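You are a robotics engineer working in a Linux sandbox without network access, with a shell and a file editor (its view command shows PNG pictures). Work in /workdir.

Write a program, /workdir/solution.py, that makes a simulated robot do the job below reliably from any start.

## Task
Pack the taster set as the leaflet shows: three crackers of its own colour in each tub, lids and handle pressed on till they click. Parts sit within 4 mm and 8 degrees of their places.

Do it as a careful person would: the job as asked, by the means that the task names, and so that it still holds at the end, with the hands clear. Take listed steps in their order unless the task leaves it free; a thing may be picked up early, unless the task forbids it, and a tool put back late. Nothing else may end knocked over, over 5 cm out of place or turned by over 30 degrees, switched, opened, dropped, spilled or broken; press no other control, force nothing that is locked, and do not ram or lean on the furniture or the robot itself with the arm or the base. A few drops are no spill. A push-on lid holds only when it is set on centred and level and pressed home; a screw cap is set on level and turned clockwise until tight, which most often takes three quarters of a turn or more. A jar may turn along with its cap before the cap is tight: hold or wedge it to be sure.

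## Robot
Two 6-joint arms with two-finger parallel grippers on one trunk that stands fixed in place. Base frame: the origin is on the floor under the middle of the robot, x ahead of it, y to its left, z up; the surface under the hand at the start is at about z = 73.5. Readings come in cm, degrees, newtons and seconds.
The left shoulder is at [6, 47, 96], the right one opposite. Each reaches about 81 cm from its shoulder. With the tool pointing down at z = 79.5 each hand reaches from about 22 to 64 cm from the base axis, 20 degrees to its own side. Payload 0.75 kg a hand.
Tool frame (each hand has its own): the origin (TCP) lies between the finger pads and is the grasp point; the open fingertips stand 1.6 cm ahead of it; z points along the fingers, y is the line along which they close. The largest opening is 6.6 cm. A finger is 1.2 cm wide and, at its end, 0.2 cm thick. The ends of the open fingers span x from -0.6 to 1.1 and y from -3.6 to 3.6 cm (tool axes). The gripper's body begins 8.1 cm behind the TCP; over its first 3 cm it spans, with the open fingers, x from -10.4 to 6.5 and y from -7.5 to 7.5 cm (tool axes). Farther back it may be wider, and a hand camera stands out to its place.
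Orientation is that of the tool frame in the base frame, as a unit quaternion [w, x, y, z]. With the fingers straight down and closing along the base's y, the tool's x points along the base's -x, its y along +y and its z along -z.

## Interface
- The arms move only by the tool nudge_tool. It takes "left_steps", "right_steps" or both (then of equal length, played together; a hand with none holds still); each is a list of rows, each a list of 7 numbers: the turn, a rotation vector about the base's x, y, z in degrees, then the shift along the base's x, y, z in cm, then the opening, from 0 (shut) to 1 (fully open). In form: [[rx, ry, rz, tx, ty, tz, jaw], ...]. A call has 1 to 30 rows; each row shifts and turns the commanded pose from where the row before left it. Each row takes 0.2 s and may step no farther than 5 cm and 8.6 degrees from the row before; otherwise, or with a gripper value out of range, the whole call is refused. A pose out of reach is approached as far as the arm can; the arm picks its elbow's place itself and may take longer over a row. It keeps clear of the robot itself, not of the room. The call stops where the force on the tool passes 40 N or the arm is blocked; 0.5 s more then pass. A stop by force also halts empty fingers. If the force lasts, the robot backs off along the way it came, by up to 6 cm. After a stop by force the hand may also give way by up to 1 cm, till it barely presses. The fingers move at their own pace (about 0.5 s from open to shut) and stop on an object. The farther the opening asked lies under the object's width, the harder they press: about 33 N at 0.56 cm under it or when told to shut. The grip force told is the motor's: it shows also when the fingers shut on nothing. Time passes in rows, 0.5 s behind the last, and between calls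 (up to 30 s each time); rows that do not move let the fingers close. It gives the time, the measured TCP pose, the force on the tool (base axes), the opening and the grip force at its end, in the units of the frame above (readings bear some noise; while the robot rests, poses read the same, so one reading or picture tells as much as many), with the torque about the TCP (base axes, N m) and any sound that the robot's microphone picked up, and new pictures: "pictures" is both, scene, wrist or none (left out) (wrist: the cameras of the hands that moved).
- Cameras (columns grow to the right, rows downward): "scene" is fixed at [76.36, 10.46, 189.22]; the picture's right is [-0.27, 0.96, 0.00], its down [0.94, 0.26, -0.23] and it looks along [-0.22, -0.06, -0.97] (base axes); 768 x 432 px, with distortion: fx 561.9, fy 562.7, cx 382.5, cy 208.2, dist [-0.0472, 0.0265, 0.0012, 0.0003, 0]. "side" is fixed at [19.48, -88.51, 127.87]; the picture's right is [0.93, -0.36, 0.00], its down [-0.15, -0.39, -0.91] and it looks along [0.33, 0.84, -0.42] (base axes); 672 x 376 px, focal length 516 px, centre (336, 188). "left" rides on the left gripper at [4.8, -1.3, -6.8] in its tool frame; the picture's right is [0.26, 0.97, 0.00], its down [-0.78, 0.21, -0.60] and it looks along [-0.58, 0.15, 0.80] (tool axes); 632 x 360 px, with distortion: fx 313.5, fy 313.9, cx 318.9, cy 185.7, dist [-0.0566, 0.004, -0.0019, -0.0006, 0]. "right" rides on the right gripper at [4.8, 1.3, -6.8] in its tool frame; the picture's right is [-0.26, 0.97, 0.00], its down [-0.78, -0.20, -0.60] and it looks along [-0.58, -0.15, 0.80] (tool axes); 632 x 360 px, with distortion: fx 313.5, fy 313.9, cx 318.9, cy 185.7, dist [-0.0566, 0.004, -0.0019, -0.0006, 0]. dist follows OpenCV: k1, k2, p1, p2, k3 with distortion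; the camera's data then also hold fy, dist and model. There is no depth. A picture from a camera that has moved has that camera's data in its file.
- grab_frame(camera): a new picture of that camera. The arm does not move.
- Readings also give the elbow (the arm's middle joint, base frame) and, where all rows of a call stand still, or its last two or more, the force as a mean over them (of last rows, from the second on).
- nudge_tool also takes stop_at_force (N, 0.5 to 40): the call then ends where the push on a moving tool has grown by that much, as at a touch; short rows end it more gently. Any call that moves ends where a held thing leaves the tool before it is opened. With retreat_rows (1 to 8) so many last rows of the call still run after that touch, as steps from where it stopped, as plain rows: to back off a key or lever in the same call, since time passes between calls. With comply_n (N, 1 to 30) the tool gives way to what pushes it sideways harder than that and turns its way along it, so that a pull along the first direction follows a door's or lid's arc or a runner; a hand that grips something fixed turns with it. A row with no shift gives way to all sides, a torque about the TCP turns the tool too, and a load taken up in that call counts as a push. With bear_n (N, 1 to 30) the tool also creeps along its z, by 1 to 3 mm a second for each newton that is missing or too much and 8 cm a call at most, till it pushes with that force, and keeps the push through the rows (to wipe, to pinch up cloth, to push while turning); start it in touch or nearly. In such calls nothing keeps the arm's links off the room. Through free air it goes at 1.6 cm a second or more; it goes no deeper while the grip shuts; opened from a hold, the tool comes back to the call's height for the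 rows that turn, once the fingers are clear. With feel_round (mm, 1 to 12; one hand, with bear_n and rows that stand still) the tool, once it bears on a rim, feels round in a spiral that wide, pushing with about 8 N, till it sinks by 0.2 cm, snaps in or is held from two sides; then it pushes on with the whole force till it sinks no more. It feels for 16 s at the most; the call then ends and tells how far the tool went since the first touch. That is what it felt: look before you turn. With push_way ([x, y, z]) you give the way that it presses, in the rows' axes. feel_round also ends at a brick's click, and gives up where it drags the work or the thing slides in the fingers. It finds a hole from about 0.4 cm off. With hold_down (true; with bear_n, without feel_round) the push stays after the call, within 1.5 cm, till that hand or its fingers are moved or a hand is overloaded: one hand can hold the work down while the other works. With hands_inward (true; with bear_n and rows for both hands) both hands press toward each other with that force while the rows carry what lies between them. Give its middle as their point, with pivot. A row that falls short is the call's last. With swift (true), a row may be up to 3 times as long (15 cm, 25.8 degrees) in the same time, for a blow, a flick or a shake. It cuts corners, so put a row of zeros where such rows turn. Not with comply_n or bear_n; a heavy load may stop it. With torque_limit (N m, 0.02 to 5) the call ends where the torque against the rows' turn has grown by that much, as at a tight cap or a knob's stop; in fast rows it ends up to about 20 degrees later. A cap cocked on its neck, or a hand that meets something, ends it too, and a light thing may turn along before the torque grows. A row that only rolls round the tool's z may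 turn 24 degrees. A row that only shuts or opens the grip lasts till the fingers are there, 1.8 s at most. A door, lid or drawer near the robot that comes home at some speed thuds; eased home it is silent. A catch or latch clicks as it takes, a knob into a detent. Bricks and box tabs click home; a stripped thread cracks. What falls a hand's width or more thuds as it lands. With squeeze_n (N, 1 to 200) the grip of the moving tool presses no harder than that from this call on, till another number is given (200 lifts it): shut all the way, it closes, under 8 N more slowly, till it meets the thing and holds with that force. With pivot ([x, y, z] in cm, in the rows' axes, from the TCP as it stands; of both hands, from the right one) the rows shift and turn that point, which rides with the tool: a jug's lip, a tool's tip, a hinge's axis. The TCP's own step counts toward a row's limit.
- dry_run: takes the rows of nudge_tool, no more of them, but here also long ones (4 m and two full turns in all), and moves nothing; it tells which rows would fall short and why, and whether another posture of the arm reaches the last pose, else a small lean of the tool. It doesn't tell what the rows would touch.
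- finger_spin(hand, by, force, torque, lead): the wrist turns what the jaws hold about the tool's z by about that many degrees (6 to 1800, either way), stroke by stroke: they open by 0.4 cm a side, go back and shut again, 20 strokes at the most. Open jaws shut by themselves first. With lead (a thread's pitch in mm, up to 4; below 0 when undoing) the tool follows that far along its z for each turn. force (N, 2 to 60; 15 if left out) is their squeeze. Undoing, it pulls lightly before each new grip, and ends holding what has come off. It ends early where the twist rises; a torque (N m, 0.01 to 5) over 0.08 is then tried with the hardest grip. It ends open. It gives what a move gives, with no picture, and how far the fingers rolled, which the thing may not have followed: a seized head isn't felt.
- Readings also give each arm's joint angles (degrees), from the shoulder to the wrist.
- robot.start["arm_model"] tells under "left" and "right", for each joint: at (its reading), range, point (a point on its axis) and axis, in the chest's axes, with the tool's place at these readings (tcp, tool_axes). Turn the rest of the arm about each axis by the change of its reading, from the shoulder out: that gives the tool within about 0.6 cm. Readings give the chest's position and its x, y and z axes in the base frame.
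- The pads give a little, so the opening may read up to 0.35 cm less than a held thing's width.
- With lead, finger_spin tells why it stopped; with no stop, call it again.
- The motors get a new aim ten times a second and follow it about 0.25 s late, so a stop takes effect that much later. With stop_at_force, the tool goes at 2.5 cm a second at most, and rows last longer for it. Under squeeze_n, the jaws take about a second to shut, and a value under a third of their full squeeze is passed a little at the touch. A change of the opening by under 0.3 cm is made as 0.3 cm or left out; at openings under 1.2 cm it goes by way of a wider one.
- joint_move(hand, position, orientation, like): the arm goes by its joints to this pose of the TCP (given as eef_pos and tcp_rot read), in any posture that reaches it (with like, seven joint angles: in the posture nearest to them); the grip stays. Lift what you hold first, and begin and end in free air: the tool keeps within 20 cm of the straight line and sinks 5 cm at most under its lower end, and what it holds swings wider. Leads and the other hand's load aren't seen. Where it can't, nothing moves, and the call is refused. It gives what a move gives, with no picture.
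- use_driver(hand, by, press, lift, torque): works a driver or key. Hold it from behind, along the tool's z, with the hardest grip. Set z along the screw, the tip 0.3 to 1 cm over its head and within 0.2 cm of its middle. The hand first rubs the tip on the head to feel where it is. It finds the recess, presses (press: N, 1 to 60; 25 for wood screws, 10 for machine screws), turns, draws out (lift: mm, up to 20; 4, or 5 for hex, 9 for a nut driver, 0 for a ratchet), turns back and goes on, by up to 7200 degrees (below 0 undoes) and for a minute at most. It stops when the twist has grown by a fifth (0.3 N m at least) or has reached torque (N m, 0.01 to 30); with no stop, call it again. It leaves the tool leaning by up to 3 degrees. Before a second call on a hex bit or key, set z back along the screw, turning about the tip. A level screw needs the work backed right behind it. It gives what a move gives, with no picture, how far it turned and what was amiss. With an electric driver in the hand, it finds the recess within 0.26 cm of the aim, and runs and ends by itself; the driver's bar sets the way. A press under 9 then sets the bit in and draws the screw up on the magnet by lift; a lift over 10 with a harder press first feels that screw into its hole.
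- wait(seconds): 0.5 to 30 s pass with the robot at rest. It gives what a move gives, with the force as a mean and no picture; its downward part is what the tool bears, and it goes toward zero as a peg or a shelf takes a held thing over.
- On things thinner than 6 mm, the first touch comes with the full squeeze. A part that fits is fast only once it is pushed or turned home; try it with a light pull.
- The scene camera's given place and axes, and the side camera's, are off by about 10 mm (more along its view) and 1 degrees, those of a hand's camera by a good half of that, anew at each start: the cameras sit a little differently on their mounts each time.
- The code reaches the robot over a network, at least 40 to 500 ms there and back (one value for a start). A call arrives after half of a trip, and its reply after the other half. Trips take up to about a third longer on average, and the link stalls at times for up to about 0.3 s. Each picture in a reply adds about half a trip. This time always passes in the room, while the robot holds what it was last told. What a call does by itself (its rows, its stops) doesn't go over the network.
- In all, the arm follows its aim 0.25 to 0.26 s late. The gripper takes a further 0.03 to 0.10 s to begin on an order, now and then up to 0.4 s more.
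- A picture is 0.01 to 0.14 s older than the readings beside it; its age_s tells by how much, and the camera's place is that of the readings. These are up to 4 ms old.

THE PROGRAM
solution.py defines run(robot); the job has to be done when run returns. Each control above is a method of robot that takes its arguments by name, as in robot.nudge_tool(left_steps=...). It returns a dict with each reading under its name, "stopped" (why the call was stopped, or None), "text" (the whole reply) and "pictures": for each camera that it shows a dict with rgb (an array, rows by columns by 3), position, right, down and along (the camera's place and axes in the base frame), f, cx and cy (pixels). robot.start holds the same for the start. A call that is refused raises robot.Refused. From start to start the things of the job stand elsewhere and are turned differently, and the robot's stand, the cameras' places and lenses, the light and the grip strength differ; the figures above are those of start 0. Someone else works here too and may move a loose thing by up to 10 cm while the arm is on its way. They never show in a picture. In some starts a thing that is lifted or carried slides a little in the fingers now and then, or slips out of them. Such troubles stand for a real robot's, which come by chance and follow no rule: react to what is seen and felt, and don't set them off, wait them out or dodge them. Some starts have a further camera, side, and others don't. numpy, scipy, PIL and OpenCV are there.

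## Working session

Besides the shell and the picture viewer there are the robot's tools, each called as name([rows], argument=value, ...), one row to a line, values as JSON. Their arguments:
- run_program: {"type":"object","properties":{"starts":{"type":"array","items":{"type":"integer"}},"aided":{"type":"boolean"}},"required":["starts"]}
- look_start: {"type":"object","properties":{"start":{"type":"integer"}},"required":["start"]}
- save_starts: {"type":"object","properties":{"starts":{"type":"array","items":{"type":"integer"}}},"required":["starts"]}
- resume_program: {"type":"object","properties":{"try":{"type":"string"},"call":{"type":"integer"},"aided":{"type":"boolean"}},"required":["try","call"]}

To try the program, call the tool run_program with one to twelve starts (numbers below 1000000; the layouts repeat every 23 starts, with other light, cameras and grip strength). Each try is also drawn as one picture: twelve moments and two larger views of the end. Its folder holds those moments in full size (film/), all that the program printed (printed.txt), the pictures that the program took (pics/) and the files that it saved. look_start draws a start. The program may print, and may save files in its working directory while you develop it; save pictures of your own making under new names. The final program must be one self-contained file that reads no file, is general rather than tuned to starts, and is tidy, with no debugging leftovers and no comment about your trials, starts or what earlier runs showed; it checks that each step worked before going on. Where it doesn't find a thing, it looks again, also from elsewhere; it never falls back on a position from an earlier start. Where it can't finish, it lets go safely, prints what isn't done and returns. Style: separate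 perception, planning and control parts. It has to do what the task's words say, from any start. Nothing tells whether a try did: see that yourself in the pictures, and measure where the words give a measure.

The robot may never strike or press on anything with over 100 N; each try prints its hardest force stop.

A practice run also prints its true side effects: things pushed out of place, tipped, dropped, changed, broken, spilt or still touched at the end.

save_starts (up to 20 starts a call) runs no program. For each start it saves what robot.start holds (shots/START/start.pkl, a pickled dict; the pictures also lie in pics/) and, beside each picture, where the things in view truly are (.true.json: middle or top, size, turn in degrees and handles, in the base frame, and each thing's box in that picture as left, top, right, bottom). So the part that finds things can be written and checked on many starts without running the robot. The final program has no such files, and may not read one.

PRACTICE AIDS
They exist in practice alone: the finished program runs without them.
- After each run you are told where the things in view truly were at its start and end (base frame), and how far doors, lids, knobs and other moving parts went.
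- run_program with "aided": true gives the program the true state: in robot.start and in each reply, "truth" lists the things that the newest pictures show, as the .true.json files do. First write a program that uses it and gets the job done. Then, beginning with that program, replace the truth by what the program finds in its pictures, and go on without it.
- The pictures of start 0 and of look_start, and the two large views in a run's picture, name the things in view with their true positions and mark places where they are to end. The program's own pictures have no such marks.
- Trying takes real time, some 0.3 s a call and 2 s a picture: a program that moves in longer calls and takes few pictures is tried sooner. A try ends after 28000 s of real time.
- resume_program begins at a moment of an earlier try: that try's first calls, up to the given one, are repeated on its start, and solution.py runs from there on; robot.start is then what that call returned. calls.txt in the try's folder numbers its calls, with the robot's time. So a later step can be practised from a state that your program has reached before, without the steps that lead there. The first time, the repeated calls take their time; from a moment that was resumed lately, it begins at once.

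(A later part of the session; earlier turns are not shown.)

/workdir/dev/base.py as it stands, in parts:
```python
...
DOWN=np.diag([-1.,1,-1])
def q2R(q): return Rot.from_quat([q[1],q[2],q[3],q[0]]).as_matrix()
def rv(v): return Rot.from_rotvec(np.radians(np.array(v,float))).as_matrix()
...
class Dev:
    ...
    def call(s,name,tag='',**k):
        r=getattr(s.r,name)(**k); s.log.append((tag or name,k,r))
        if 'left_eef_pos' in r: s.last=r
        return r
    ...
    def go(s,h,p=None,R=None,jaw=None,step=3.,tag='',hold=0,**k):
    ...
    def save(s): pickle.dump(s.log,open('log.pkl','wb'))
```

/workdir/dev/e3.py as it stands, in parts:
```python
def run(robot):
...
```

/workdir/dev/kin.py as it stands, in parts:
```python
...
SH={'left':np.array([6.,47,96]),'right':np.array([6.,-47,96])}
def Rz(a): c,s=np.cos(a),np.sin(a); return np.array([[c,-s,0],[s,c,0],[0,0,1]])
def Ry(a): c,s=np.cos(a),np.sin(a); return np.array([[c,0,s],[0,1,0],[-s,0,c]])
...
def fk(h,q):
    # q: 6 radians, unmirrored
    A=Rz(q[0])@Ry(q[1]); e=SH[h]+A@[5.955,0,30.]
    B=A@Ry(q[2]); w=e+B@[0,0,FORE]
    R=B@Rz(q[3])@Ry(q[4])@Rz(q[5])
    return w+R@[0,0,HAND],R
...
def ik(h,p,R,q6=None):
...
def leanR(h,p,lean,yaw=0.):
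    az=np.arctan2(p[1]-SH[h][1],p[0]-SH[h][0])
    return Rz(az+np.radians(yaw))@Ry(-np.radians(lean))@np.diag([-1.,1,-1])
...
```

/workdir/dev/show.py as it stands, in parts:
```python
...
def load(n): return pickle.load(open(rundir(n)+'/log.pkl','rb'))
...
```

View /workdir/v/a.png

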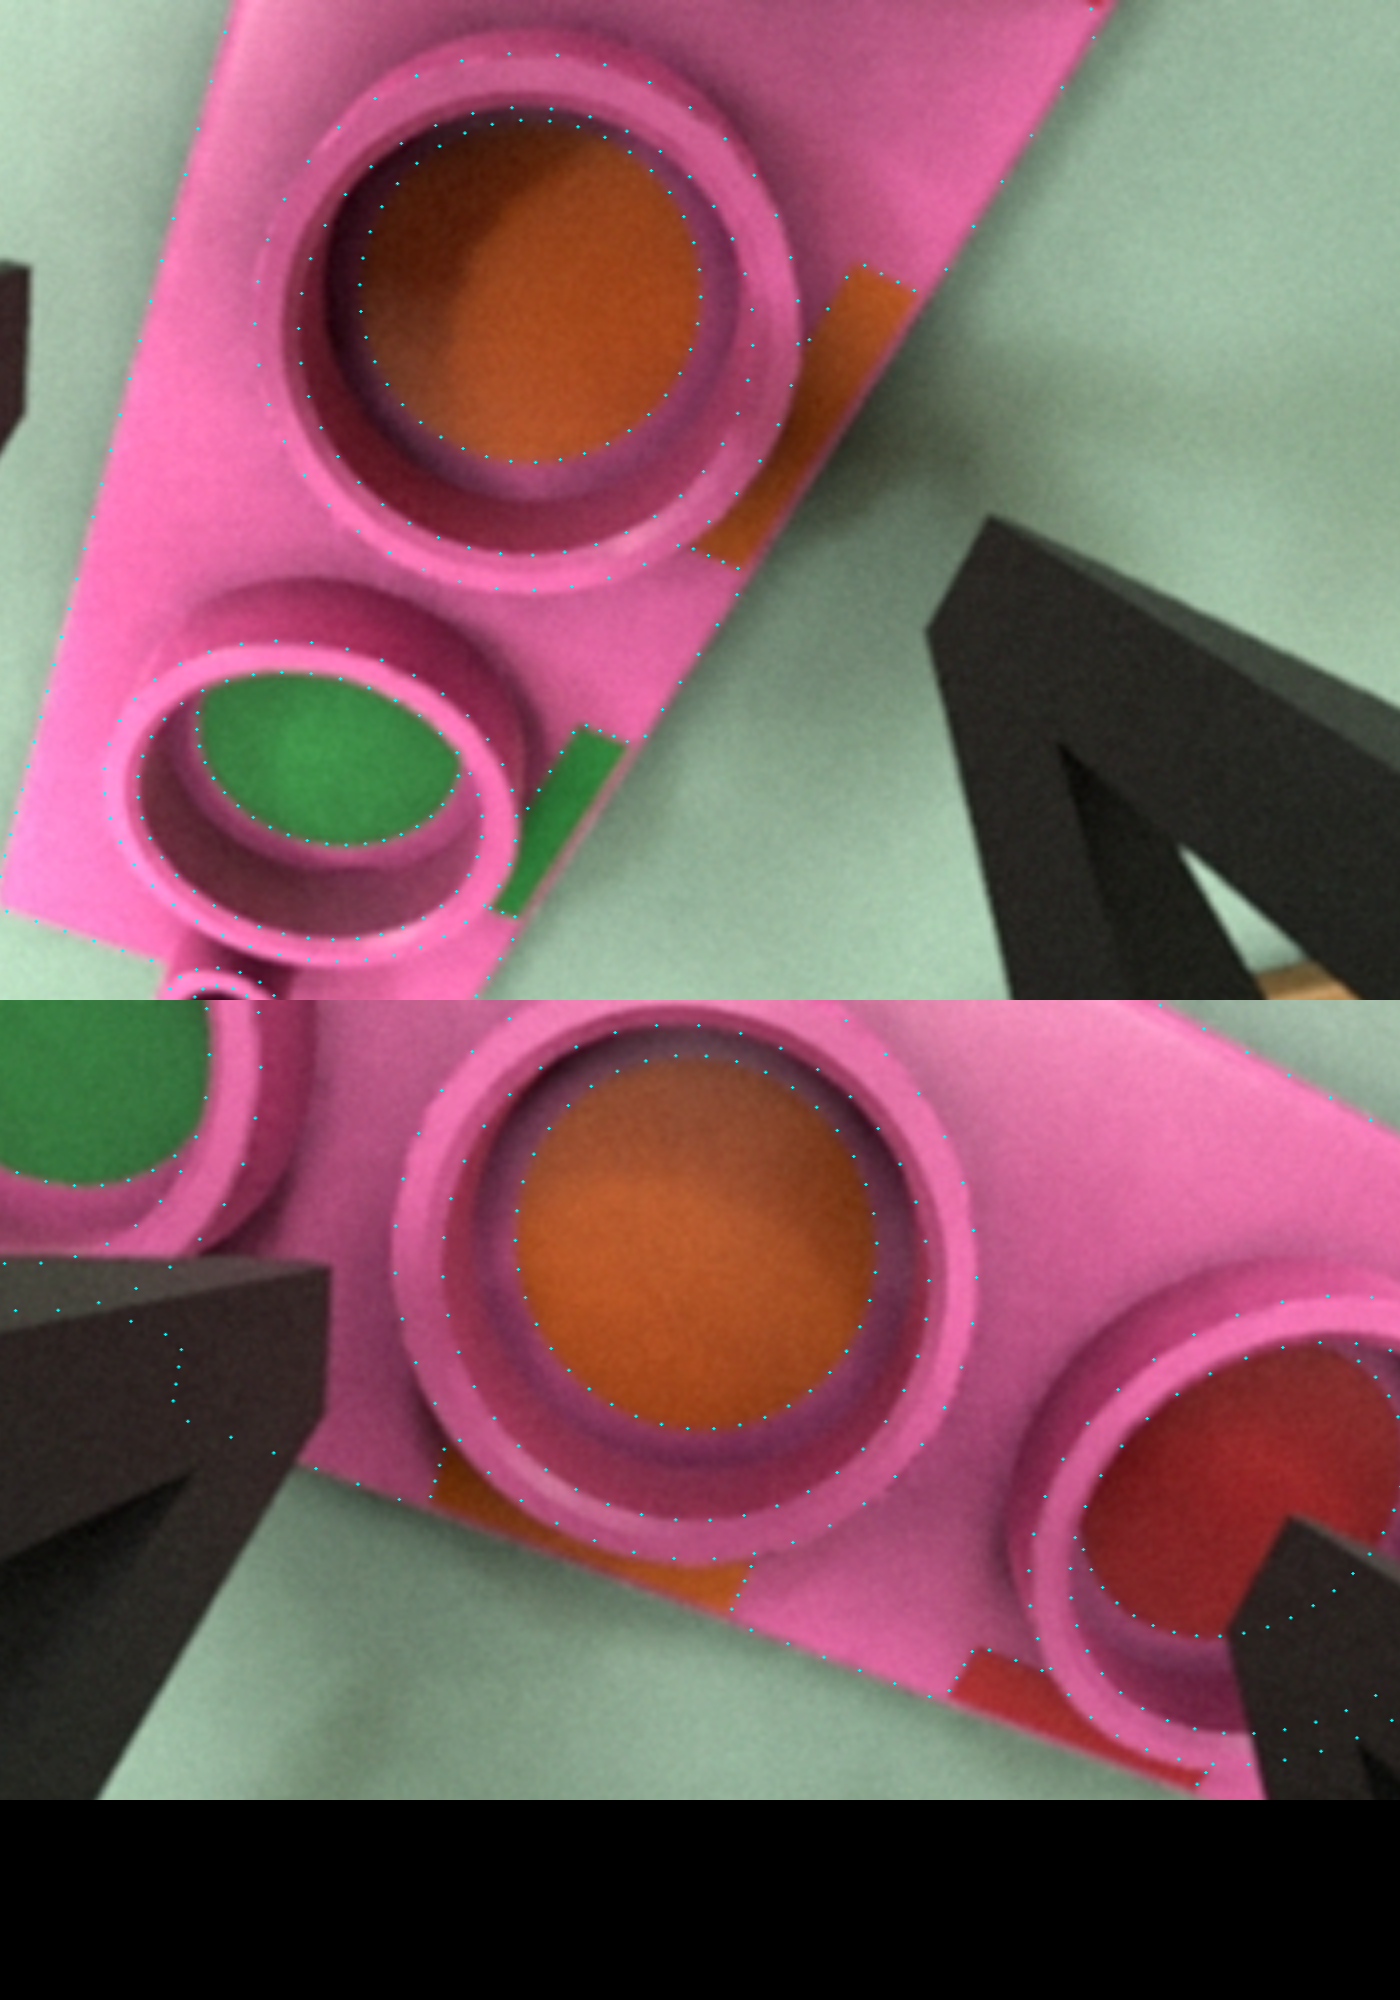

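```bash
cd /workdir; cat > dev/errfit.py <<'EOF'
import sys; sys.path.insert(0,'/workdir/dev')
from kin import *; from base import *
from scipy.optimize import least_squares
D=pickle.load(open('/workdir/dev/poses.pkl','rb'))
def frames(h,q):
    A0=Rz(q[0]); A=A0@Ry(q[1]); e=SH[h]+A@[5.955,0,30.]; B=A@Ry(q[2]); w=e+B@[0,0,FORE]; C=B@Rz(q[3]); E=C@Ry(q[4]); R=E@Rz(q[5])
    ax=np.array([[0,0,1],A[:,1],A[:,1],B[:,2],C[:,1],E[:,2]]); pt=np.array([SH[h],SH[h],e,w,w,w])
    return ax,pt,e,w,R
def grav(h,q):
    ax,pt,e,w,R=frames(h,q)
    ms=[(.79,SH[h]+.7*(e-SH[h]),2),(.32,e+.35*(w-e),3),(.41,e+.85*(w-e),4),(.11,w+R[:,2]*4.7,5),(.75,w+R@[-1.5,0,10.],6)]
    t=np.zeros(6)
    for m,c,n in ms:
        t[:n]+=(np.cross(c-pt[:n],[0,0,-9.81*m])*ax[:n]).sum(1)/100
    return t
for run in('005_start15','005_start19'):
  for h in('right','left'):
    S=[d for d in D if d['run']==run and d['hand']==h and d['q'][0]>225 and d['q'][1]<.33 and np.linalg.norm(d['p']-d['p0'])<2]
    for d in S:
        r=d['reply']; d['tp']=np.array(r[h+'_eef_pos']); d['tR']=q2R(r[h+'_tcp_rot']); d['qq']=ik(h,d['tp'],d['tR']); d['g']=grav(h,d['qq'])
        d['cR']=d['tR'].T@d['R0']; d['cp']=d['tR'].T@(d['p0']-d['tp'])
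    cR=Rot.from_matrix([d['cR'] for d in S]).mean().as_matrix(); cp=np.mean([d['cp'] for d in S],0)
    for name,sa,sb,sl in(('off',3,1e-4,1e-4),('off+g',3,3,1e-4),('off+g+lash',3,3,1)):
        def f(x,show=False):
            o=[]
            for d in S:
                p,R=fk(h,d['qq']+np.radians(x[:6]+x[6:12]*d['g']+x[25:31]*np.tanh(d['g']/.05)))
                p=p+R@(cp+x[12:15]); R=R@rv(x[15:18])@cR
                c=np.array([45,3,73.5]); Y=rv([0,0,x[18]])
                pm=Y@(d['p']-c)*(1+x[24]/100)+c+x[19:22]
                er=np.degrees(Rot.from_matrix(Y@d['R']@R.T).as_rotvec())
                ep=pm-p; ep_at=ep+np.cross(np.radians(er),c-p)
                o.append(np.r_[ep_at/.05,er/.15])
            if show: return np.array(o)*([.05]*3+[.15]*3)
            return np.r_[np.concatenate(o),x[:6]/sa,x[6:12]/sb,x[12:15]/.4,x[15:18]/.6,x[18]/.3,x[19:22]/.04,x[22:24],x[24]/1,x[25:31]/sl]
        x=least_squares(f,np.zeros(31),loss='soft_l1').x; e=f(x,1)
        print(run,h,len(S),name,'rms',e.std(0),'\n   a',x[:6],'b',x[6:12],'cam',x[12:18],'base',x[18:22],'scale',x[24].round(2),'lash',x[25:31])
    if run.endswith('15'):
        for d,ee in zip(S,e): print(d['j'],ee,np.degrees(d['qq']).round(0),d['g'],d['reply'][h+'_force'],d['reply'][h+'_wrist_torque'])
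EOF
python3 dev/errfit.py
```

```text
005_start15 right 13 off rms [0.04 0.05 0.04 0.22 0.12 0.09] 
   a [ 0.75  0.27  0.21 -2.08 -0.58  2.72] b [-0.  0.  0.  0. -0. -0.] cam [ 0.32 -0.15 -0.55 -0.2  -0.55  0.12] base [0.52 0.02 0.02 0.01] scale -0.39 lash [ 0.  0.  0.  0. -0. -0.]
005_start15 right 13 off+g rms [0.04 0.06 0.04 0.2  0.11 0.09] 
   a [ 0.75  0.27 -0.63 -2.09 -0.62  2.69] b [-0.   -0.01  0.27  0.51 -0.09  0.  ] cam [ 0.26 -0.14 -0.5  -0.2  -0.66  0.12] base [0.54 0.01 0.   0.  ] scale -0.55 lash [ 0.  0. -0. -0.  0.  0.]
005_start15 right 13 off+g+lash rms [0.04 0.06 0.04 0.2  0.12 0.08] 
   a [ 0.75  0.25 -0.61 -2.09 -0.58  2.72] b [ 0.   -0.01  0.28  0.62 -0.24 -0.  ] cam [ 0.26 -0.14 -0.48 -0.19 -0.63  0.12] base [0.51 0.01 0.   0.  ] scale -0.59 lash [ 0.    0.03 -0.07 -0.05 -0.02 -0.01]
3 [ 0.03  0.03  0.    0.02 -0.05  0.05] [ 66.  38.  76. -18.  57.  65.] [0.   8.62 3.74 0.26 0.15 0.  ] [-5.3, -12.4, 1.1] [0.32, 0.04, 0.04]
4 [-0.04  0.02 -0.01  0.04  0.12  0.12] [ 66.  42.  67. -20.  63.  69.] [ 0.    8.99  3.87  0.32  0.13 -0.  ] [-5.8, -13.2, 0.4] [0.26, 0.03, 0.04]
7 [-0.   -0.06 -0.01 -0.06 -0.   -0.01] [60. 43. 58. -8. 71. 45.] [0.   9.23 4.01 0.17 0.19 0.  ] [-7.5, -13.8, -0.5] [0.22, -0.02, 0.05]
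8 [ 0.06  0.07 -0.06  0.53 -0.02 -0.04] [53. 31. 73.  0. 71.  2.] [ 0.    8.24  3.95 -0.    0.18  0.  ] [9.2, 13.0, -1.6] [0.11, -0.18, 0.04]
9 [-0.05 -0.12  0.    0.18 -0.05 -0.19] [ 46.  48.  37.   2.  95. -25.] [ 0.    9.51  3.98 -0.07  0.1   0.  ] [-13.2, -14.4, -2.2] [0.08, -0.15, -0.06]
10 [-0.05 -0.1   0.05 -0.02  0.01 -0.09] [ 71.  26.  98. -29.  42.  66.] [ 0.    7.44  3.52  0.27  0.18 -0.  ] [4.6, 11.8, -4.7] [-0.23, 0.11, -0.14]
11 [ 0.02  0.02  0.02 -0.09 -0.    0.02] [ 68.  40.  67. -17.  66.  67.] [ 0.    8.91  3.88  0.29  0.13 -0.  ] [-5.3, -13.5, 0.3] [0.14, -0.14, 0.09]
13 [-0.02 -0.02  0.02 -0.15  0.06  0.06] [53. 45. 57. -1. 73. 17.] [0.   9.33 3.97 0.04 0.17 0.  ] [-8.8, -12.1, -0.3] [0.04, -0.12, 0.02]
15 [ 0.01  0.06 -0.03  0.26 -0.03 -0.03] [ 46.  27.  82.   5.  61. -16.] [ 0.    7.86  3.92 -0.08  0.24  0.  ] [1.8, 0.9, -5.8] [0.23, -0.14, -0.01]
17 [ 0.05  0.03 -0.06  0.08  0.08  0.01] [54. 47. 58.  1. 72.  1.] [ 0.    9.38  3.9  -0.01  0.15  0.  ] [-8.8, -12.6, 0.5] [0.24, -0.07, 0.03]
19 [ 0.02 -0.   -0.01 -0.12 -0.21  0.05] [ 36.  53.  42.  16.  82. -74.] [ 0.    9.74  3.95 -0.31  0.07  0.  ] [-15.9, -11.1, -0.9] [0.22, -0.17, -0.11]
20 [-0.04 -0.02  0.    0.11  0.32  0.04] [59. 24. 87. -3. 58. 18.] [0.   7.61 3.9  0.06 0.25 0.  ] [7.2, 11.7, -2.8] [0.3, -0.09, -0.01]
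22 [ 0.01 -0.    0.07 -0.3  -0.09 -0.15] [ 64.  54.  45. -20.  76.  77.] [ 0.    9.8   3.94  0.36  0.08 -0.  ] [-8.4, -17.6, 0.2] [0.12, -0.17, 0.1]
005_start15 left 19 off rms [0.03 0.04 0.07 0.32 0.14 0.11] 
   a [-1.33  0.68 -0.5   3.88  0.54 -0.35] b [ 0. -0. -0. -0.  0. -0.] cam [ 0.66  0.36 -0.21  0.29 -0.09 -0.08] base [ 0.48 -0.07  0.06  0.02] scale -0.43 lash [ 0.  0. -0. -0.  0. -0.]
005_start15 left 19 off+g rms [0.03 0.04 0.05 0.32 0.14 0.11] 
   a [-1.28  1.34 -1.24  3.8   0.45 -0.25] b [ 0.   -0.07  0.18  0.36  0.56 -0.12] cam [ 0.61  0.36 -0.23  0.24 -0.22 -0.08] base [ 0.46 -0.03  0.02  0.  ] scale -0.49 lash [-0.  0. -0.  0.  0. -0.]
005_start15 left 19 off+g+lash rms [0.03 0.04 0.05 0.31 0.14 0.11] 
   a [-1.28  1.22 -1.    3.8   0.43 -0.26] b [-0.   -0.06  0.14  0.28  0.48 -0.03] cam [ 0.61  0.35 -0.23  0.23 -0.25 -0.08] base [ 0.48 -0.03  0.02  0.  ] scale -0.49 lash [ 0.    0.13 -0.11  0.03  0.05 -0.06]
25 [-0.   -0.05 -0.1  -0.37 -0.27  0.04] [-37.  12. 115. -16.  34.  34.] [ 0.    5.98  3.47  0.13  0.32 -0.  ] [-5.8, 5.2, 1.9] [0.19, 0.21, -0.08]
26 [ 0.02 -0.02  0.    0.35  0.01  0.1 ] [-54.  46.  52.   3.  81. -64.] [ 0.    9.32  3.91 -0.14  0.07  0.  ] [-9.3, 13.6, -1.1] [-0.07, -0.16, -0.07]
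27 [-0.01  0.02  0.01 -0.04  0.28  0.03] [-45.  34.  79.   0.  60.  -5.] [ 0.    8.33  3.75 -0.01  0.19 -0.  ] [11.3, -9.9, -3.1] [0.25, 0.14, -0.06]
28 [-0.03  0.03  0.05 -0.22  0.12  0.02] [-63.  19. 115.  43.  27. -72.] [ 0.    6.46  3.2  -0.22  0.15  0.  ] [5.6, -10.0, -4.8] [0.25, 0.04, 0.24]
30 [ 0.05  0.02  0.03 -0.07  0.21 -0.05] [-44.  41.  66.  -3.  68.  17.] [ 0.    8.95  3.88  0.06  0.17 -0.  ] [1.1, 0.0, 4.8] [0.15, 0.25, -0.01]
31 [ 0.03 -0.01 -0.05  0.37  0.02  0.02] [-60.  38.  66.   3.  75. -61.] [ 0.    8.71  3.82 -0.13  0.06  0.  ] [2.1, -2.2, -5.3] [-0.26, -0.04, -0.03]
33 [-0.02  0.01  0.08  0.01  0.08 -0.08] [-73.  20. 112.  46.  41. -95.] [ 0.    6.45  3.16 -0.34 -0.04 -0.  ] [-3.0, 7.8, 1.0] [-0.2, 0.11, -0.05]
34 [-0.01  0.03 -0.   -0.05  0.15 -0.  ] [-50.  25.  92.   1.  51.  -8.] [ 0.    7.5   3.72 -0.02  0.26 -0.  ] [-6.7, 8.2, 0.3] [-0.14, -0.22, -0.05]
35 [ 0.01 -0.05  0.01  0.64  0.1   0.13] [-65.  45.  66.  25.  64. -83.] [ 0.    9.08  3.74 -0.37  0.05 -0.  ] [-6.1, 12.9, 1.4] [-0.29, 0.04, -0.08]
36 [ 0.01  0.01  0.06 -0.18  0.04 -0.16] [-53.  20. 103.   3.  43. -12.] [ 0.    6.87  3.58 -0.04  0.3  -0.  ] [7.8, -9.9, -3.2] [0.04, -0.1, -0.03]
37 [ 0.08  0.1  -0.04 -0.22 -0.21  0.09] [-37.  23.  83.  -9.  71.  61.] [ 0.    7.46  3.84  0.2   0.09 -0.  ] [-9.4, 6.4, -1.8] [-0.18, -0.22, 0.06]
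38 [-0.    0.07  0.05 -0.03  0.06 -0.02] [-53.  19.  97.   2.  55. -13.] [ 0.    6.95  3.73 -0.04  0.23 -0.  ] [8.2, -10.6, -2.1] [0.21, 0.23, 0.04]
39 [-0.04 -0.06 -0.07 -0.42  0.11 -0.25] [-48.  17. 113.  -4.  30.   7.] [ 0.    6.37  3.34  0.03  0.37 -0.  ] [6.7, -8.2, -4.2] [0.26, 0.13, -0.11]
40 [ 0.01 -0.02  0.01  0.45  0.01  0.1 ] [-62.  36.  74.  11.  65. -65.] [ 0.    8.52  3.78 -0.22  0.11  0.  ] [-6.2, 11.1, 1.5] [-0.16, -0.19, -0.09]
41 [ 0.01  0.   -0.05 -0.31  0.07 -0.13] [-42.  23. 101. -12.  40.  30.] [ 0.    7.16  3.55  0.12  0.3  -0.  ] [8.7, -7.0, -4.0] [0.08, 0.03, -0.06]
43 [-0.01 -0.07 -0.1  -0.36 -0.15  0.08] [-26.  27.  85. -19.  64.  73.] [ 0.    7.71  3.71  0.3   0.06 -0.01] [3.1, -1.1, -6.5] [-0.17, -0.24, 0.1]
44 [-0.01 -0.    0.05  0.4   0.15  0.11] [-63.  40.  62.  14.  74. -73.] [ 0.    8.92  3.92 -0.28  0.09 -0.  ] [-7.4, 12.9, -0.6] [-0.29, -0.02, -0.03]
45 [ 0.01 -0.03 -0.09 -0.37 -0.04 -0.14] [-44.  20. 104. -12.  39.  29.] [ 0.    6.89  3.51  0.11  0.3  -0.  ] [8.1, -8.9, -2.5] [0.23, 0.18, -0.09]
46 [-0.02 -0.01  0.03  0.08  0.27 -0.18] [-51.  31.  91.  10.  41. -29.] [ 0.    7.95  3.65 -0.11  0.32 -0.  ] [-6.7, 9.1, 1.3] [-0.29, -0.08, 0.02]
005_start19 right 12 off rms [0.08 0.04 0.08 0.21 0.38 0.34] 
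   a [-0.08 -0.21  0.51  0.4  -0.38 -3.13] b [-0.  0.  0.  0. -0. -0.] cam [ 0.72 -0.62  0.74 -0.68 -0.31 -0.01] base [-0.09  0.02  0.03  0.01] scale 0.7 lash [ 0. -0.  0.  0. -0. -0.]
005_start19 right 12 off+g rms [0.08 0.03 0.07 0.23 0.34 0.32] 
   a [-0.04 -0.41 -0.12  0.35 -0.38 -3.17] b [-0.   -0.01  0.22  1.08  0.61  0.05] cam [ 0.62 -0.62  0.92 -0.66 -0.51 -0.01] base [-0.07  0.01  0.01  0.  ] scale 0.51 lash [ 0. -0. -0.  0.  0.  0.]
005_start19 right 12 off+g+lash rms [0.07 0.04 0.07 0.25 0.34 0.32] 
   a [-0.03 -0.33 -0.07  0.32 -0.44 -3.13] b [-0.   -0.    0.21  0.83  0.67  0.06] cam [ 0.61 -0.63  0.86 -0.68 -0.54 -0.01] base [-0.1   0.01  0.01  0.  ] scale 0.61 lash [-0.   -0.04 -0.01  0.1   0.06  0.14]
005_start19 left 18 off rms [0.06 0.1  0.05 0.24 0.22 0.19] 
   a [-0.8   0.04  0.75  1.49 -2.14 -1.59] b [-0.  0.  0.  0. -0. -0.] cam [ 0.57  0.35 -0.47 -0.39 -0.11 -0.13] base [-0.23  0.03 -0.02  0.  ] scale -0.46 lash [-0.  0.  0.  0.  0. -0.]
005_start19 left 18 off+g rms [0.06 0.09 0.05 0.22 0.23 0.19] 
   a [-0.78  0.5  -0.51  1.45 -2.27 -1.51] b [ 0.   -0.05  0.36  0.34  0.12 -0.09] cam [ 0.51  0.36 -0.52 -0.42 -0.21 -0.12] base [-0.28  0.01 -0.01 -0.  ] scale -0.66 lash [ 0.  0. -0.  0.  0. -0.]
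005_start19 left 18 off+g+lash rms [0.06 0.08 0.05 0.2  0.24 0.18] 
   a [-0.77  0.42  0.04  1.44 -2.34 -1.5 ] b [-0.   -0.04  0.2   0.16 -0.33  0.04] cam [ 0.53  0.34 -0.54 -0.45 -0.27 -0.12] base [-0.25  0.01 -0.   -0.  ] scale -0.52 lash [-0.    0.05  0.    0.09  0.23  0.09]
```

```bash
cd /workdir; cat > dev/fric.py <<'EOF'
import sys; sys.path.insert(0,'/workdir/dev')
from kin import *; from base import *
exec(open('/workdir/dev/errfit.py').read().split("for run in")[0].split("D=pickle")[1].split("\n",1)[1])
for run in ('005_start15','005_start19'):
  L=pickle.load(open(f'runs/{run}/log.pkl','rb'))
  for h in('right','left'):
    p=np.array(L[0][2][h+'_eef_pos']); R=q2R(L[0][2][h+'_tcp_rot']); rows=[]
    for j,(t,k,r) in enumerate(L[:48]):
        if h+'_steps' not in k: continue
        qs=[]
        for s in k[h+'_steps']:
            qs.append(ik(h,p,R)); p=p+s[3:6]; R=rv(s[:3])@R
        qc=ik(h,p,R); tp=np.array(r[h+'_eef_pos']); q=ik(h,tp,q2R(r[h+'_tcp_rot']))
        ax,pt,*_=frames(h,q); tau=(np.cross(tp-pt,r[h+'_force'])*ax).sum(1)/100+ax@r[h+'_wrist_torque']
        if qs[-1] is None: continue
        rows.append(np.r_[np.degrees(qc-q),tau,np.degrees(qc-qs[-1]),grav(h,q)])
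        if run.endswith('15') and h=='left': print(j,rows[-1][:6],rows[-1][6:12],rows[-1][12:18].round(1))
    A=np.array(rows)
    for i in range(6):
        X=np.c_[A[:,6+i],np.ones(len(A)),A[:,18+i] if 0<i<5 else 0*A[:,0]]; c=np.linalg.lstsq(X,A[:,i],rcond=None)[0]
        X2=np.c_[np.sign(A[:,12+i]),X[:,1:]]; c2=np.linalg.lstsq(X2,A[:,i],rcond=None)[0]
        print(run,h,i,'by torque',c,(A[:,i]-X@c).std().round(3),'by dir',c2,(A[:,i]-X2@c2).std().round(3))
EOF
python3 dev/fric.py
```

```text
005_start15 right 0 by torque [0.09 0.45 0.  ] 0.26 by dir [0.05 0.46 0.  ] 0.263
005_start15 right 1 by torque [-0.31 -2.21  0.28] 0.846 by dir [ 0.72  0.37 -0.09] 0.675
005_start15 right 2 by torque [-0.13  0.26 -0.1 ] 1.185 by dir [ 0.34  0.31 -0.12] 1.209
005_start15 right 3 by torque [ 0.99 -0.88  1.03] 0.743 by dir [ 0.32 -0.86  1.69] 0.691
005_start15 right 4 by torque [ 0.05 -0.63  1.71] 1.234 by dir [ 0.21 -0.73  1.93] 1.227
005_start15 right 5 by torque [3.83 0.88 0.  ] 0.834 by dir [0.17 0.86 0.  ] 0.842
1 [-0.33 -0.45  0.75  0.51 -0.42 -0.22] [ 0.05  0.05 -2.57 -0.04 -2.03 -0.04] [ 3.6 -4.4  3.8 -0.   0.6  8. ]
25 [-0.6   0.68 -0.77  1.22 -0.92 -1.04] [-0.07  0.12  2.54  0.23  1.58  0.04] [-0.8  4.3 -1.9 -4.  -4.5  7. ]
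26 [-0.09  0.68 -1.62 -0.46  0.82 -0.09] [0.3  1.7  4.15 0.13 3.14 0.06] [-0.6  5.1 -9.7 -0.7  6.6 -6.4]
27 [-0.41 -1.29 -0.21  0.72  0.02 -0.6 ] [ 0.45  0.31 -3.59  0.27 -2.63  0.07] [ 1.4 -1.2  2.6 -0.7 -2.1  7.8]
28 [-0.01 -0.73 -0.34  0.36  0.1  -0.21] [-0.28  1.09 -2.67  0.19 -1.26 -0.1 ] [ -5.4  -1.7   6.4  19.2  -3.9 -26. ]
29 [-0.46 -0.81  1.35  1.27 -1.79 -0.09] [ 0.09  1.67  4.3   0.05  3.23 -0.01] [ 1.   4.6 -9.8  0.9  8.1  6.8]
30 [-0.46  0.18  0.3   1.28 -0.93 -0.9 ] [ 0.41 -2.41 -1.4   0.04  0.05 -0.01] [-1.3  0.9  1.3  0.3 -2.8 -7.3]
31 [-0.06 -0.44 -1.82 -0.18  1.15  0.01] [ 0.32  2.31  0.49  0.01 -0.83  0.02] [-1.7  0.2 -1.3  0.2  1.7 -8.3]
32 [-0.49  0.04 -0.25  0.82 -1.11 -0.06] [-0.6   0.23  3.08  0.36  2.18  0.06] [ 1.9  1.4 -2.  -1.4  2.   8.7]
33 [ 0.34  0.47 -1.18 -1.12  0.6   1.57] [ 0.46  0.28  2.63 -0.59  1.12 -0.08] [ -3.6   1.2  -1.3   1.4   4.8 -10. ]
34 [-0.24  0.63 -1.47  0.8   1.19 -0.55] [0.04 0.52 3.19 0.1  1.81 0.06] [ 3.   2.5 -5.4 -4.5  5.6 10.7]
35 [ 0.22  0.67 -1.89 -0.59  1.22  0.72] [ 0.96  0.69  3.49 -0.42  2.5  -0.04] [-1.4  3.7 -5.8  1.6  4.  -7.4]
36 [-0.04 -0.69 -0.11  0.81 -0.05 -0.51] [-0.    0.29 -3.52  0.17 -2.3   0.05] [ 1.9 -2.4  2.8 -4.  -0.4 10.8]
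37 [-0.36 -0.08 -0.13  1.33 -0.89 -0.24] [-0.49  0.88  3.44  0.03  2.   -0.02] [ 1.5  1.3 -3.6 -0.1  4.   7.7]
38 [-0.5  -1.04 -0.08  1.37 -0.06 -1.15] [ 0.09  0.42 -3.45 -0.01 -2.26 -0.04] [ -2.3   0.1   0.7   2.   -0.8 -10.1]
39 [-0.18 -0.57 -0.3   1.67 -0.24 -1.54] [-0.27  0.95 -2.5   0.05 -1.41  0.12] [ 2.2  0.1  4.8 -3.4 -8.2  8.4]
40 [ 0.12  0.58 -1.53 -0.48  1.02  0.25] [ 0.2   0.14  3.11 -0.04  2.26  0.06] [-1.   3.5 -6.9 -0.4  5.6 -6.4]
41 [-0.38 -1.29  0.35  1.19 -0.58 -1.04] [ 0.56  0.84 -2.66  0.07 -1.85  0.06] [ 2.5 -0.5  1.1 -4.1 -0.3 11.7]
42 [-0.31 -0.36  0.11  0.25 -1.22  0.42] [-1.51  0.23  2.83  0.49  1.89  0.05] [ 3.6  4.  -5.8 -1.1  6.2  8. ]
43 [-0.51 -2.14  0.71  1.54 -1.05 -0.71] [ 0.46  2.65  0.63  0.26 -0.9  -0.01] [ -3.5  -2.8  -0.8   7.2   2.4 -10.2]
44 [ 0.14  0.63 -1.12 -0.43  0.7   0.05] [ 0.29  0.96  3.68 -0.41  2.68 -0.04] [-1.7  3.3 -5.9  0.5  4.6 -7.5]
45 [-0.36 -0.94  0.22  1.32 -0.95 -1.18] [-0.15  0.24 -3.29 -0.14 -1.83  0.06] [ 2.3 -0.6  1.8 -4.3 -0.5 11.9]
46 [-0.33  0.58 -1.11  0.61  0.73 -0.61] [ 0.52  0.38  3.21 -0.16  1.79 -0.09] [-1.1  2.4 -3.3  3.   1.9 -8.7]
47 [-0.42 -0.51  0.92  0.74 -0.48 -0.61] [-0.19  0.09 -2.32 -0.06 -1.87  0.02] [ 3.4 -3.1  0.3 -0.1  4.4  3.2]
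005_start15 left 0 by torque [ 0.15 -0.25  0.  ] 0.242 by dir [-0.09 -0.24  0.  ] 0.234
005_start15 left 1 by torque [-0.3  -1.12  0.14] 0.696 by dir [ 0.64  0.23 -0.1 ] 0.544
005_start15 left 2 by torque [-0.15 -3.08  0.76] 0.779 by dir [ 0.48 -2.66  0.64] 0.761
005_start15 left 3 by torque [-0.09  0.61  2.68] 0.554 by dir [0.06 0.62 2.72] 0.552
005_start15 left 4 by torque [ 0.08 -0.27  0.76] 0.856 by dir [ 0.43 -0.61  2.47] 0.813
005_start15 left 5 by torque [-4.57 -0.3   0.  ] 0.616 by dir [-0.23 -0.33  0.  ] 0.627
005_start19 right 0 by torque [0.08 0.35 0.  ] 0.183 by dir [0.02 0.34 0.  ] 0.187
005_start19 right 1 by torque [-0.34 -3.07  0.36] 0.906 by dir [ 0.88  0.83 -0.17] 0.661
005_start19 right 2 by torque [-0.15 -0.72  0.22] 1.213 by dir [ 0.46 -0.62  0.19] 1.253
005_start19 right 3 by torque [ 0.51 -0.94  0.07] 0.732 by dir [ 0.36 -0.93  0.75] 0.652
005_start19 right 4 by torque [ 0.12 -0.92  2.71] 1.221 by dir [ 0.   -0.53  0.89] 1.249
005_start19 right 5 by torque [6.13 0.87 0.  ] 0.73 by dir [0.21 0.87 0.  ] 0.784
005_start19 left 0 by torque [ 0.27 -0.25  0.  ] 0.266 by dir [-0.21 -0.25  0.  ] 0.214
005_start19 left 1 by torque [-0.31 -0.9   0.18] 0.685 by dir [ 0.61  0.51 -0.07] 0.562
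005_start19 left 2 by torque [-0.17 -4.33  0.98] 0.759 by dir [ 0.5  -3.81  0.83] 0.756
005_start19 left 3 by torque [-0.93  0.51  2.76] 0.514 by dir [-0.    0.51  1.96] 0.532
005_start19 left 4 by torque [ 0.18 -0.42  1.94] 0.854 by dir [ 0.33 -0.48  2.21] 0.862
005_start19 left 5 by torque [-3.46 -0.44  0.  ] 0.608 by dir [-0.17 -0.46  0.  ] 0.619
```

```bash
cd /workdir; cat > dev/fric.py <<'EOF'
import sys; sys.path.insert(0,'/workdir/dev')
from kin import *; from base import *
from scipy.optimize import least_squares
exec(open('/workdir/dev/errfit.py').read().split("for run in")[0].split("D=pickle")[1].split("\n",1)[1])
for run in ('005_start15','005_start19'):
  L=pickle.load(open(f'runs/{run}/log.pkl','rb'))
  for h in('right','left'):
    def f(x,show=False):
        p=np.array(L[0][2][h+'_eef_pos'])+x[:3]; R=rv(x[3:6])@q2R(L[0][2][h+'_tcp_rot']); rows=[]
        for j,(t,k,r) in enumerate(L[:48]):
            if h+'_steps' not in k: continue
            qs=[]
            for s in k[h+'_steps']:
                qs.append((p,R)); p=p+s[3:6]; R=rv(s[:3])@R
            qc=ik(h,p,R); tp=np.array(r[h+'_eef_pos']); q=ik(h,tp,q2R(r[h+'_tcp_rot'])); ql=ik(h,*qs[-1])
            if ql is None or qc is None: rows.append(np.zeros(6)); continue
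            v=np.degrees(qc-ql); e=np.degrees(qc-q)
            rows.append(e-x[6:12]*np.tanh(v/.3)-x[12:18]*grav(h,q))
            ax,pt,*_=frames(h,q); tau=(np.cross(tp-pt,r[h+'_force'])*ax).sum(1)/100+ax@r[h+'_wrist_torque']
            if show: print(j,e,rows[-1],v.round(1),tau)
        return np.r_[np.concatenate(rows),x*.01]
    r=least_squares(f,np.zeros(18),loss='soft_l1',f_scale=.2); x=r.x
    print(run,h,x[:6],'fric',x[6:12],'sag',x[12:],'rms',r.fun[:-18].reshape(-1,6).std(0),np.degrees(Rot.from_matrix(DOWN@q2R(L[0][2][h+'_tcp_rot']).T).as_rotvec()))
    if run.endswith('15') and h=='left': f(x,1)
EOF
python3 dev/fric.py
```

```text
005_start15 right [ 0.15 -0.11  1.07  0.91 -0.9  -0.06] fric [0.14 0.94 0.49 0.29 0.29 0.36] sag [ 0.   -0.19 -0.03 -0.79 -0.02  3.5 ] rms [0.18 0.44 0.32 0.36 0.32 0.31] [ 0.57 -0.57 -0.23]
005_start15 left [-0.04  0.01  0.65 -0.73 -0.67  0.11] fric [0.06 0.84 0.47 0.23 0.35 0.21] sag [ 0.   -0.17 -0.05  0.66  0.2   7.14] rms [0.13 0.32 0.28 0.2  0.26 0.32] [-0.46 -0.57  0.23]
1 [ 0.2  -1.24  0.2  -0.24  0.25  0.34] [ 0.14  0.17 -0.07 -0.14 -0.11  0.13] [ 3.7 -4.4  3.6 -0.1  0.7  8.1] [ 0.05  0.05 -2.57 -0.04 -2.03 -0.04]
25 [-0.12 -0.18 -0.81 -0.45 -0.11  0.55] [-0.06 -0.01 -0.15 -0.3   0.18  0.35] [-0.8  4.3 -1.8 -4.1 -4.4  7.2] [-0.07  0.12  2.54  0.23  1.58  0.04]
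26 [-0.22 -0.6  -0.46 -0.16  0.   -0.37] [-0.16  0.12  0.21  0.15 -0.36 -0.16] [-0.6  5.  -9.5 -0.6  6.5 -6.4] [0.3  1.7  4.15 0.13 3.14 0.06]
27 [-0.16 -2.3   0.29 -0.08 -0.22 -0.07] [-0.22 -0.07  0.01  0.16  0.09 -0.28] [ 1.4 -1.1  2.5 -0.9 -1.9  7.9] [ 0.45  0.31 -3.59  0.27 -2.63  0.07]
28 [ 0.07 -1.89  0.24  0.47 -0.43 -0.17] [ 0.13  0.03 -0.07  0.38 -0.11  0.03] [ -5.5  -1.7   6.4  19.8  -3.9 -26.5] [-0.28  1.09 -2.67  0.19 -1.26 -0.1 ]
29 [-0.12 -0.71 -0.05  0.31 -0.2   0.13] [-0.18 -0.05  0.63 -0.01 -0.56 -0.06] [  1.    4.9 -10.2   0.9   8.4   6.6] [ 0.09  1.67  4.3   0.05  3.23 -0.01]
30 [-0.15 -0.66  0.6   0.3  -0.81 -0.34] [-0.09  0.01  0.33  0.06 -0.49 -0.11] [-1.3  0.8  1.5  0.4 -3.  -7.3] [ 0.41 -2.41 -1.4   0.04  0.05 -0.01]
31 [-0.17 -1.58 -1.03  0.07  0.54 -0.26] [-0.11 -0.72 -0.36 -0.02  0.18 -0.06] [-1.8  0.3 -1.4  0.3  1.7 -8.4] [ 0.32  2.31  0.49  0.01 -0.83  0.02]
32 [-0.16 -0.19 -1.01  0.    0.43  0.22] [-0.21  0.39 -0.34  0.02  0.06  0.03] [ 1.9  1.5 -2.2 -1.3  2.2  8.6] [-0.6   0.23  3.08  0.36  2.18  0.06]
33 [ 0.22 -0.67 -0.58 -0.47  0.36  1.11] [ 0.27 -0.43  0.06 -0.48  0.02  1.32] [ -3.7   1.2  -1.3   1.6   4.9 -10.2] [ 0.46  0.28  2.63 -0.59  1.12 -0.08]
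34 [ 0.01 -0.38 -1.06 -0.05  1.01  0.11] [-0.05  0.04 -0.39  0.19  0.6  -0.1 ] [ 3.1  2.5 -5.5 -4.6  5.8 10.7] [0.04 0.52 3.19 0.1  1.81 0.06]
35 [ 0.04 -0.49 -0.82  0.05  0.57  0.21] [ 0.1   0.19 -0.15  0.06  0.21  0.42] [-1.5  3.7 -5.7  1.7  4.  -7.5] [ 0.96  0.69  3.49 -0.42  2.5  -0.04]
36 [ 0.22 -1.74  0.25 -0.16 -0.2   0.36] [ 0.16  0.24 -0.04  0.1  -0.06  0.15] [ 2.  -2.3  2.6 -4.2 -0.2 11. ] [-0.    0.29 -3.52  0.17 -2.3   0.05]
37 [ 0.03 -0.3  -1.    0.36  0.54  0.22] [-0.03  0.11 -0.32  0.24  0.17  0.03] [ 1.5  1.4 -3.7 -0.   4.2  7.6] [-0.49  0.88  3.44  0.03  2.   -0.02]
38 [-0.27 -2.05  0.19  0.63 -0.17 -0.59] [-0.21 -0.85 -0.08  0.42  0.13 -0.36] [ -2.4  -0.    0.8   2.1  -0.9 -10.2] [ 0.09  0.42 -3.45 -0.01 -2.26 -0.04]
39 [ 0.2  -1.6  -0.04 -0.11 -0.04  0.22] [ 0.14 -0.84 -0.34  0.1   0.23  0.02] [ 2.3  0.1  4.8 -3.9 -8.   8.9] [-0.27  0.95 -2.5   0.05 -1.41  0.12]
40 [-0.   -0.56 -0.7  -0.15  0.41 -0.07] [ 0.06  0.03 -0.03  0.17  0.03  0.14] [-1.1  3.5 -6.9 -0.3  5.6 -6.5] [ 0.2   0.14  3.11 -0.04  2.26  0.06]
41 [ 0.03 -2.1   0.39 -0.31  0.02  0.28] [-0.03 -0.16  0.1  -0.16  0.    0.08] [ 2.5 -0.4  1.  -4.2 -0.  11.8] [ 0.56  0.84 -2.66  0.07 -1.85  0.06]
42 [-0.05 -0.56 -0.67  0.04  0.53  0.08] [-0.11 -0.03 -0.02 -0.03  0.21 -0.11] [ 3.6  4.1 -5.9 -1.   6.2  7.7] [-1.51  0.23  2.83  0.49  1.89  0.05]
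43 [-0.13 -2.36 -0.12  0.71  0.54 -0.38] [-0.07 -0.23  0.55  0.28  0.18 -0.13] [ -3.5  -2.9  -0.8   7.1   2.3 -10. ] [ 0.46  2.65  0.63  0.26 -0.9  -0.01]
44 [-0.03 -0.47 -0.28  0.02  0.11 -0.29] [ 0.03  0.19  0.4  -0.02 -0.26 -0.08] [-1.7  3.3 -5.8  0.6  4.6 -7.6] [ 0.29  0.96  3.68 -0.41  2.68 -0.04]
45 [ 0.06 -1.78  0.27 -0.21 -0.36  0.2 ] [-0.    0.17 -0.02 -0.06 -0.16  0.01] [ 2.3 -0.5  1.7 -4.4 -0.3 11.9] [-0.15  0.24 -3.29 -0.14 -1.83  0.06]
46 [-0.18 -0.53 -0.39  0.01  0.15 -0.08] [-0.12 -0.03  0.27 -0.14 -0.27  0.14] [-1.1  2.3 -3.2  3.2  1.8 -9. ] [ 0.52  0.38  3.21 -0.16  1.79 -0.09]
47 [ 0.11 -1.3   0.37 -0.01  0.19 -0.04] [ 0.05  0.11  0.28  0.04 -0.18 -0.25] [ 3.4 -3.   0.2 -0.1  4.4  3.2] [-0.19  0.09 -2.32 -0.06 -1.87  0.02]
005_start19 right [ 0.09  0.03  1.15  1.02 -0.65 -0.06] fric [0.07 0.98 0.58 0.26 0.42 0.17] sag [ 0.   -0.19 -0.08 -0.5   1.34  8.2 ] rms [0.12 0.39 0.25 0.19 0.26 0.2 ] [ 0.8  -0.46 -0.34]
005_start19 left [ 0.05 -0.01  0.58 -0.75 -0.8   0.05] fric [-0.03  0.78  0.49  0.2   0.3   0.26] sag [ 0.   -0.09 -0.2  -0.52 -0.67  6.6 ] rms [0.15 0.38 0.32 0.22 0.24 0.24] [-0.46 -0.34  0.23]
```

```bash
cd /workdir; cat > dev/e4.py <<'EOF'
def run(robot):
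    d=Dev(robot)
    h='right'
    d.go('left',[30,40,100],leanR('left',[30,40,100],0))
    def stairs(p,lean):
        d.go(h,p,leanR(h,p,lean),hold=2)
        u=ik(h,d.p[h],d.R[h])
        amp=np.radians([.12,.3,.25,.15,.15,.15])
        for i in range(6):
            for s in [4]+[-1]*9+[1]*9+[-4]:
                u[i]+=s*amp[i]; pp,R=fk(h,u); d.go(h,pp,R,tag='st%d'%i)
    stairs([30,0,90],12)
    for i in range(4): d.call('wait',tag='wait',seconds=3)
    # press on the table
    p=np.array([29,-3,78.]); d.go(h,p,leanR(h,p,10),jaw=0.1,hold=2)
    for i in range(14):
        d.go(h,d.p[h]-[0,0,.5],tag='press',hold=2)
    u=ik(h,d.p[h],d.R[h])
    for i in range(6):
        for s in (1,-2,1):
            u[i]+=np.radians(s*[.6,1,.8,1,1,2][i]); pp,R=fk(h,u); d.go(h,pp,R,tag='pj%d'%i,hold=2)
    for i in range(8):
        d.go(h,d.p[h]+[0,0,1],tag='rel',hold=2)
    d.go(h,[30,-30,95],leanR(h,[30,-30,95],0),jaw=1)
    for hh in ('right','left'):
        for j in (1,.8,.6,.4):
            d.go(hh,jaw=j,hold=3,pictures='wrist',tag='fing')
    d.save()
EOF
cat dev/base.py dev/kin.py dev/e4.py > solution.py
```

```text
(no output)
```

run_program(starts=[15])

```text
start 15: the program ran to its end; ended at 177 s after 176 calls; force stops 2, the hardest at 53 N; side effects: none; picture: runs/006_start15/film.png
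truly, at the start (base frame, cm): pink tub carrier middle [45.3, 3.0, 74.7], turned 178.0 degrees; green taster tub middle [42.6, -25.7, 77.1], turned 43.0 degrees; green wheel cracker middle [44.6, 33.2, 74.7], turned -163.0 degrees; green wheel cracker middle [43.8, 20.2, 74.7], turned 109.0 degrees; green wheel cracker middle [56.7, 32.6, 74.7], turned -119.0 degrees; orange taster tub middle [50.4, -37.4, 77.1], turned -163.0 degrees; orange wheel cracker middle [39.2, 23.0, 74.7], turned -127.0 degrees; orange wheel cracker middle [52.1, 35.2, 74.7], turned 56.0 degrees; orange wheel cracker middle [51.4, 22.7, 74.7], turned 39.0 degrees; red taster tub middle [54.5, -26.7, 77.1], turned 42.0 degrees; red wheel cracker middle [47.0, 37.7, 74.7], turned 53.0 degrees; red wheel cracker middle [46.7, 25.6, 74.7], turned -45.0 degrees; red wheel cracker middle [53.8, 27.5, 74.7], turned 142.0 degrees; green taster lid middle [69.8, -39.4, 74.1], turned 50.0 degrees; orange taster lid middle [68.8, -17.4, 74.1], turned 1.0 degrees; red taster lid middle [45.6, -9.9, 74.1], turned -35.0 degrees
truly, at the end (base frame, cm): pink tub carrier middle [45.3, 3.0, 74.7], turned 178.0 degrees; green taster tub middle [42.6, -25.7, 77.1], turned 43.0 degrees; green wheel cracker middle [44.6, 33.2, 74.7], turned -163.0 degrees; green wheel cracker middle [43.8, 20.2, 74.7], turned 109.0 degrees; green wheel cracker middle [56.7, 32.6, 74.7], turned -119.0 degrees; orange taster tub middle [50.4, -37.4, 77.1], turned -163.0 degrees; orange wheel cracker middle [39.2, 23.0, 74.7], turned -127.0 degrees; orange wheel cracker middle [52.1, 35.2, 74.7], turned 56.0 degrees; orange wheel cracker middle [51.4, 22.7, 74.7], turned 39.0 degrees; red taster tub middle [54.5, -26.7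, 77.1], turned 42.0 degrees; red wheel cracker middle [47.0, 37.7, 74.7], turned 53.0 degrees; red wheel cracker middle [46.7, 25.6, 74.7], turned -45.0 degrees; red wheel cracker middle [53.8, 27.5, 74.7], turned 142.0 degrees; green taster lid middle [69.8, -39.4, 74.1], turned 50.0 degrees; orange taster lid middle [68.8, -17.4, 74.1], turned 1.0 degrees; red taster lid middle [45.6, -9.9, 74.1], turned -35.0 degrees
pj4 right cmd [29. -3. 71.] err [-0.09 -0.07  4.53] rot [0.57 0.26 0.55] F [-1.2, -2.8, 0.0] w 0.72 0.0 t 148.6  
157 pj5 right cmd [29. -3. 71.] err [-0.1  -0.06  4.53] rot [0.57 0.38 0.97] F [-0.4, 0.3, 0.8] w 0.72 0.1 t 149.8  
158 pj5 right cmd [29. -3. 71.] err [-0.14 -0.02  4.54] rot [0.65 0.41 0.8 ] F [-2.9, -2.9, 0.1] w 0.72 0.0 t 150.9  
159 pj5 right cmd [29. -3. 71.] err [-0.14  0.02  4.53] rot [0.81 0.52 0.8 ] F [1.5, 2.1, -0.2] w 0.72 0.0 t 152.1  
160 rel right cmd [29. -3. 72.] err [-0.24 -0.21  3.58] rot [0.21 0.83 0.84] F [4.4, 8.2, -8.2] w 0.72 0.0 t 153.3  
161 rel right cmd [29. -3. 73.] err [-0.26 -0.21  3.44] rot [0.21 0.83 0.84] F [3.4, 7.2, -7.2] w 0.72 0.1 t 154.5  
162 rel right cmd [29. -3. 74.] err [-0.29 -0.28  3.33] rot [0.05 0.87 0.84] F [1.8, 5.0, -8.7] w 0.72 0.1 t 155.6  
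163 rel right cmd [29. -3. 75.] err [-0.31 -0.38  3.28] rot [-0.31  1.05  0.74] F [0.7, 1.3, -7.1] w 0.72 0.2 t 156.8  
164 rel right cmd [29. -3. 76.] err [-0.29 -0.32  3.32] rot [-0.31  1.05  0.74] F [1.1, 0.8, -7.3] w 0.72 0.1 t 158.0  
165 rel right cmd [29. -3. 77.] err [-0.28 -0.27  3.3 ] rot [-0.31  1.05  0.74] F [1.3, 1.0, -7.2] w 0.72 0.1 t 159.1  
166 rel right cmd [29. -3. 78.] err [-0.29 -0.29  3.29] rot [-0.26  0.95  0.83] F [0.8, 0.9, -7.8] w 0.72 0.0 t 160.3  
167 rel right cmd [29. -3. 79.] err [-0.25 -0.24  3.26] rot [-0.31  1.05  0.74] F [0.7, 0.8, -6.0] w 0.72 0.0 t 161.5  
168  right cmd [ 30. -30.  95.] err [0.1  0.34 4.83] rot [ 1.01 -0.16  0.8 ] F [4.7, 4.9, -0.6] w 6.61 0.0 t 164.3  
169 fing right cmd [ 30. -30.  95.] err [0.01 0.28 4.83] rot [0.83 0.02 0.8 ] F [4.7, 3.3, -0.4] w 6.61 0.0 t 165.7  
170 fing right cmd [ 30. -30.  95.] err [0.   0.27 4.84] rot [0.83 0.02 0.8 ] F [1.6, 2.5, -1.2] w 5.28 0.1 t 167.3  
171 fing right cmd [ 30. -30.  95.] err [0.   0.26 4.85] rot [0.83 0.02 0.8 ] F [2.4, 2.2, -1.6] w 3.99 0.0 t 169.1  
172 fing right cmd [ 30. -30.  95.] err [0.   0.25 4.85] rot [0.83 0.02 0.8 ] F [2.0, 2.6, -1.2] w 2.58 0.1 t 170.7  
173 fing left cmd [ 30.  40. 100.] err [-0.04 -0.06  0.4 ] rot [-0.58 -0.03 -0.06] F [-0.9, 0.4, -0.1] w 6.61 0.1 t 172.1  
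174 fing left cmd [ 30.  40. 100.] err [-0.05 -0.05  0.41] rot [-0.58 -0.03 -0.06] F [0.7, 0.3, -1.3] w 5.28 0.1 t 173.8  
175 fing left cmd [ 30.  40. 100.] err [-0.05 -0.05  0.4 ] rot [-0.58 -0.03 -0.06] F [1.1, -0.5, 1.5] w 3.99 0.0 t 175.3  
176 fing left cmd [ 30.  40. 100.] err [-0.05 -0.05  0.4 ] rot [-0.58 -0.03 -0.06] F [0.3, -0.8, -1.2] w 2.58 0.2 t 177.2
```

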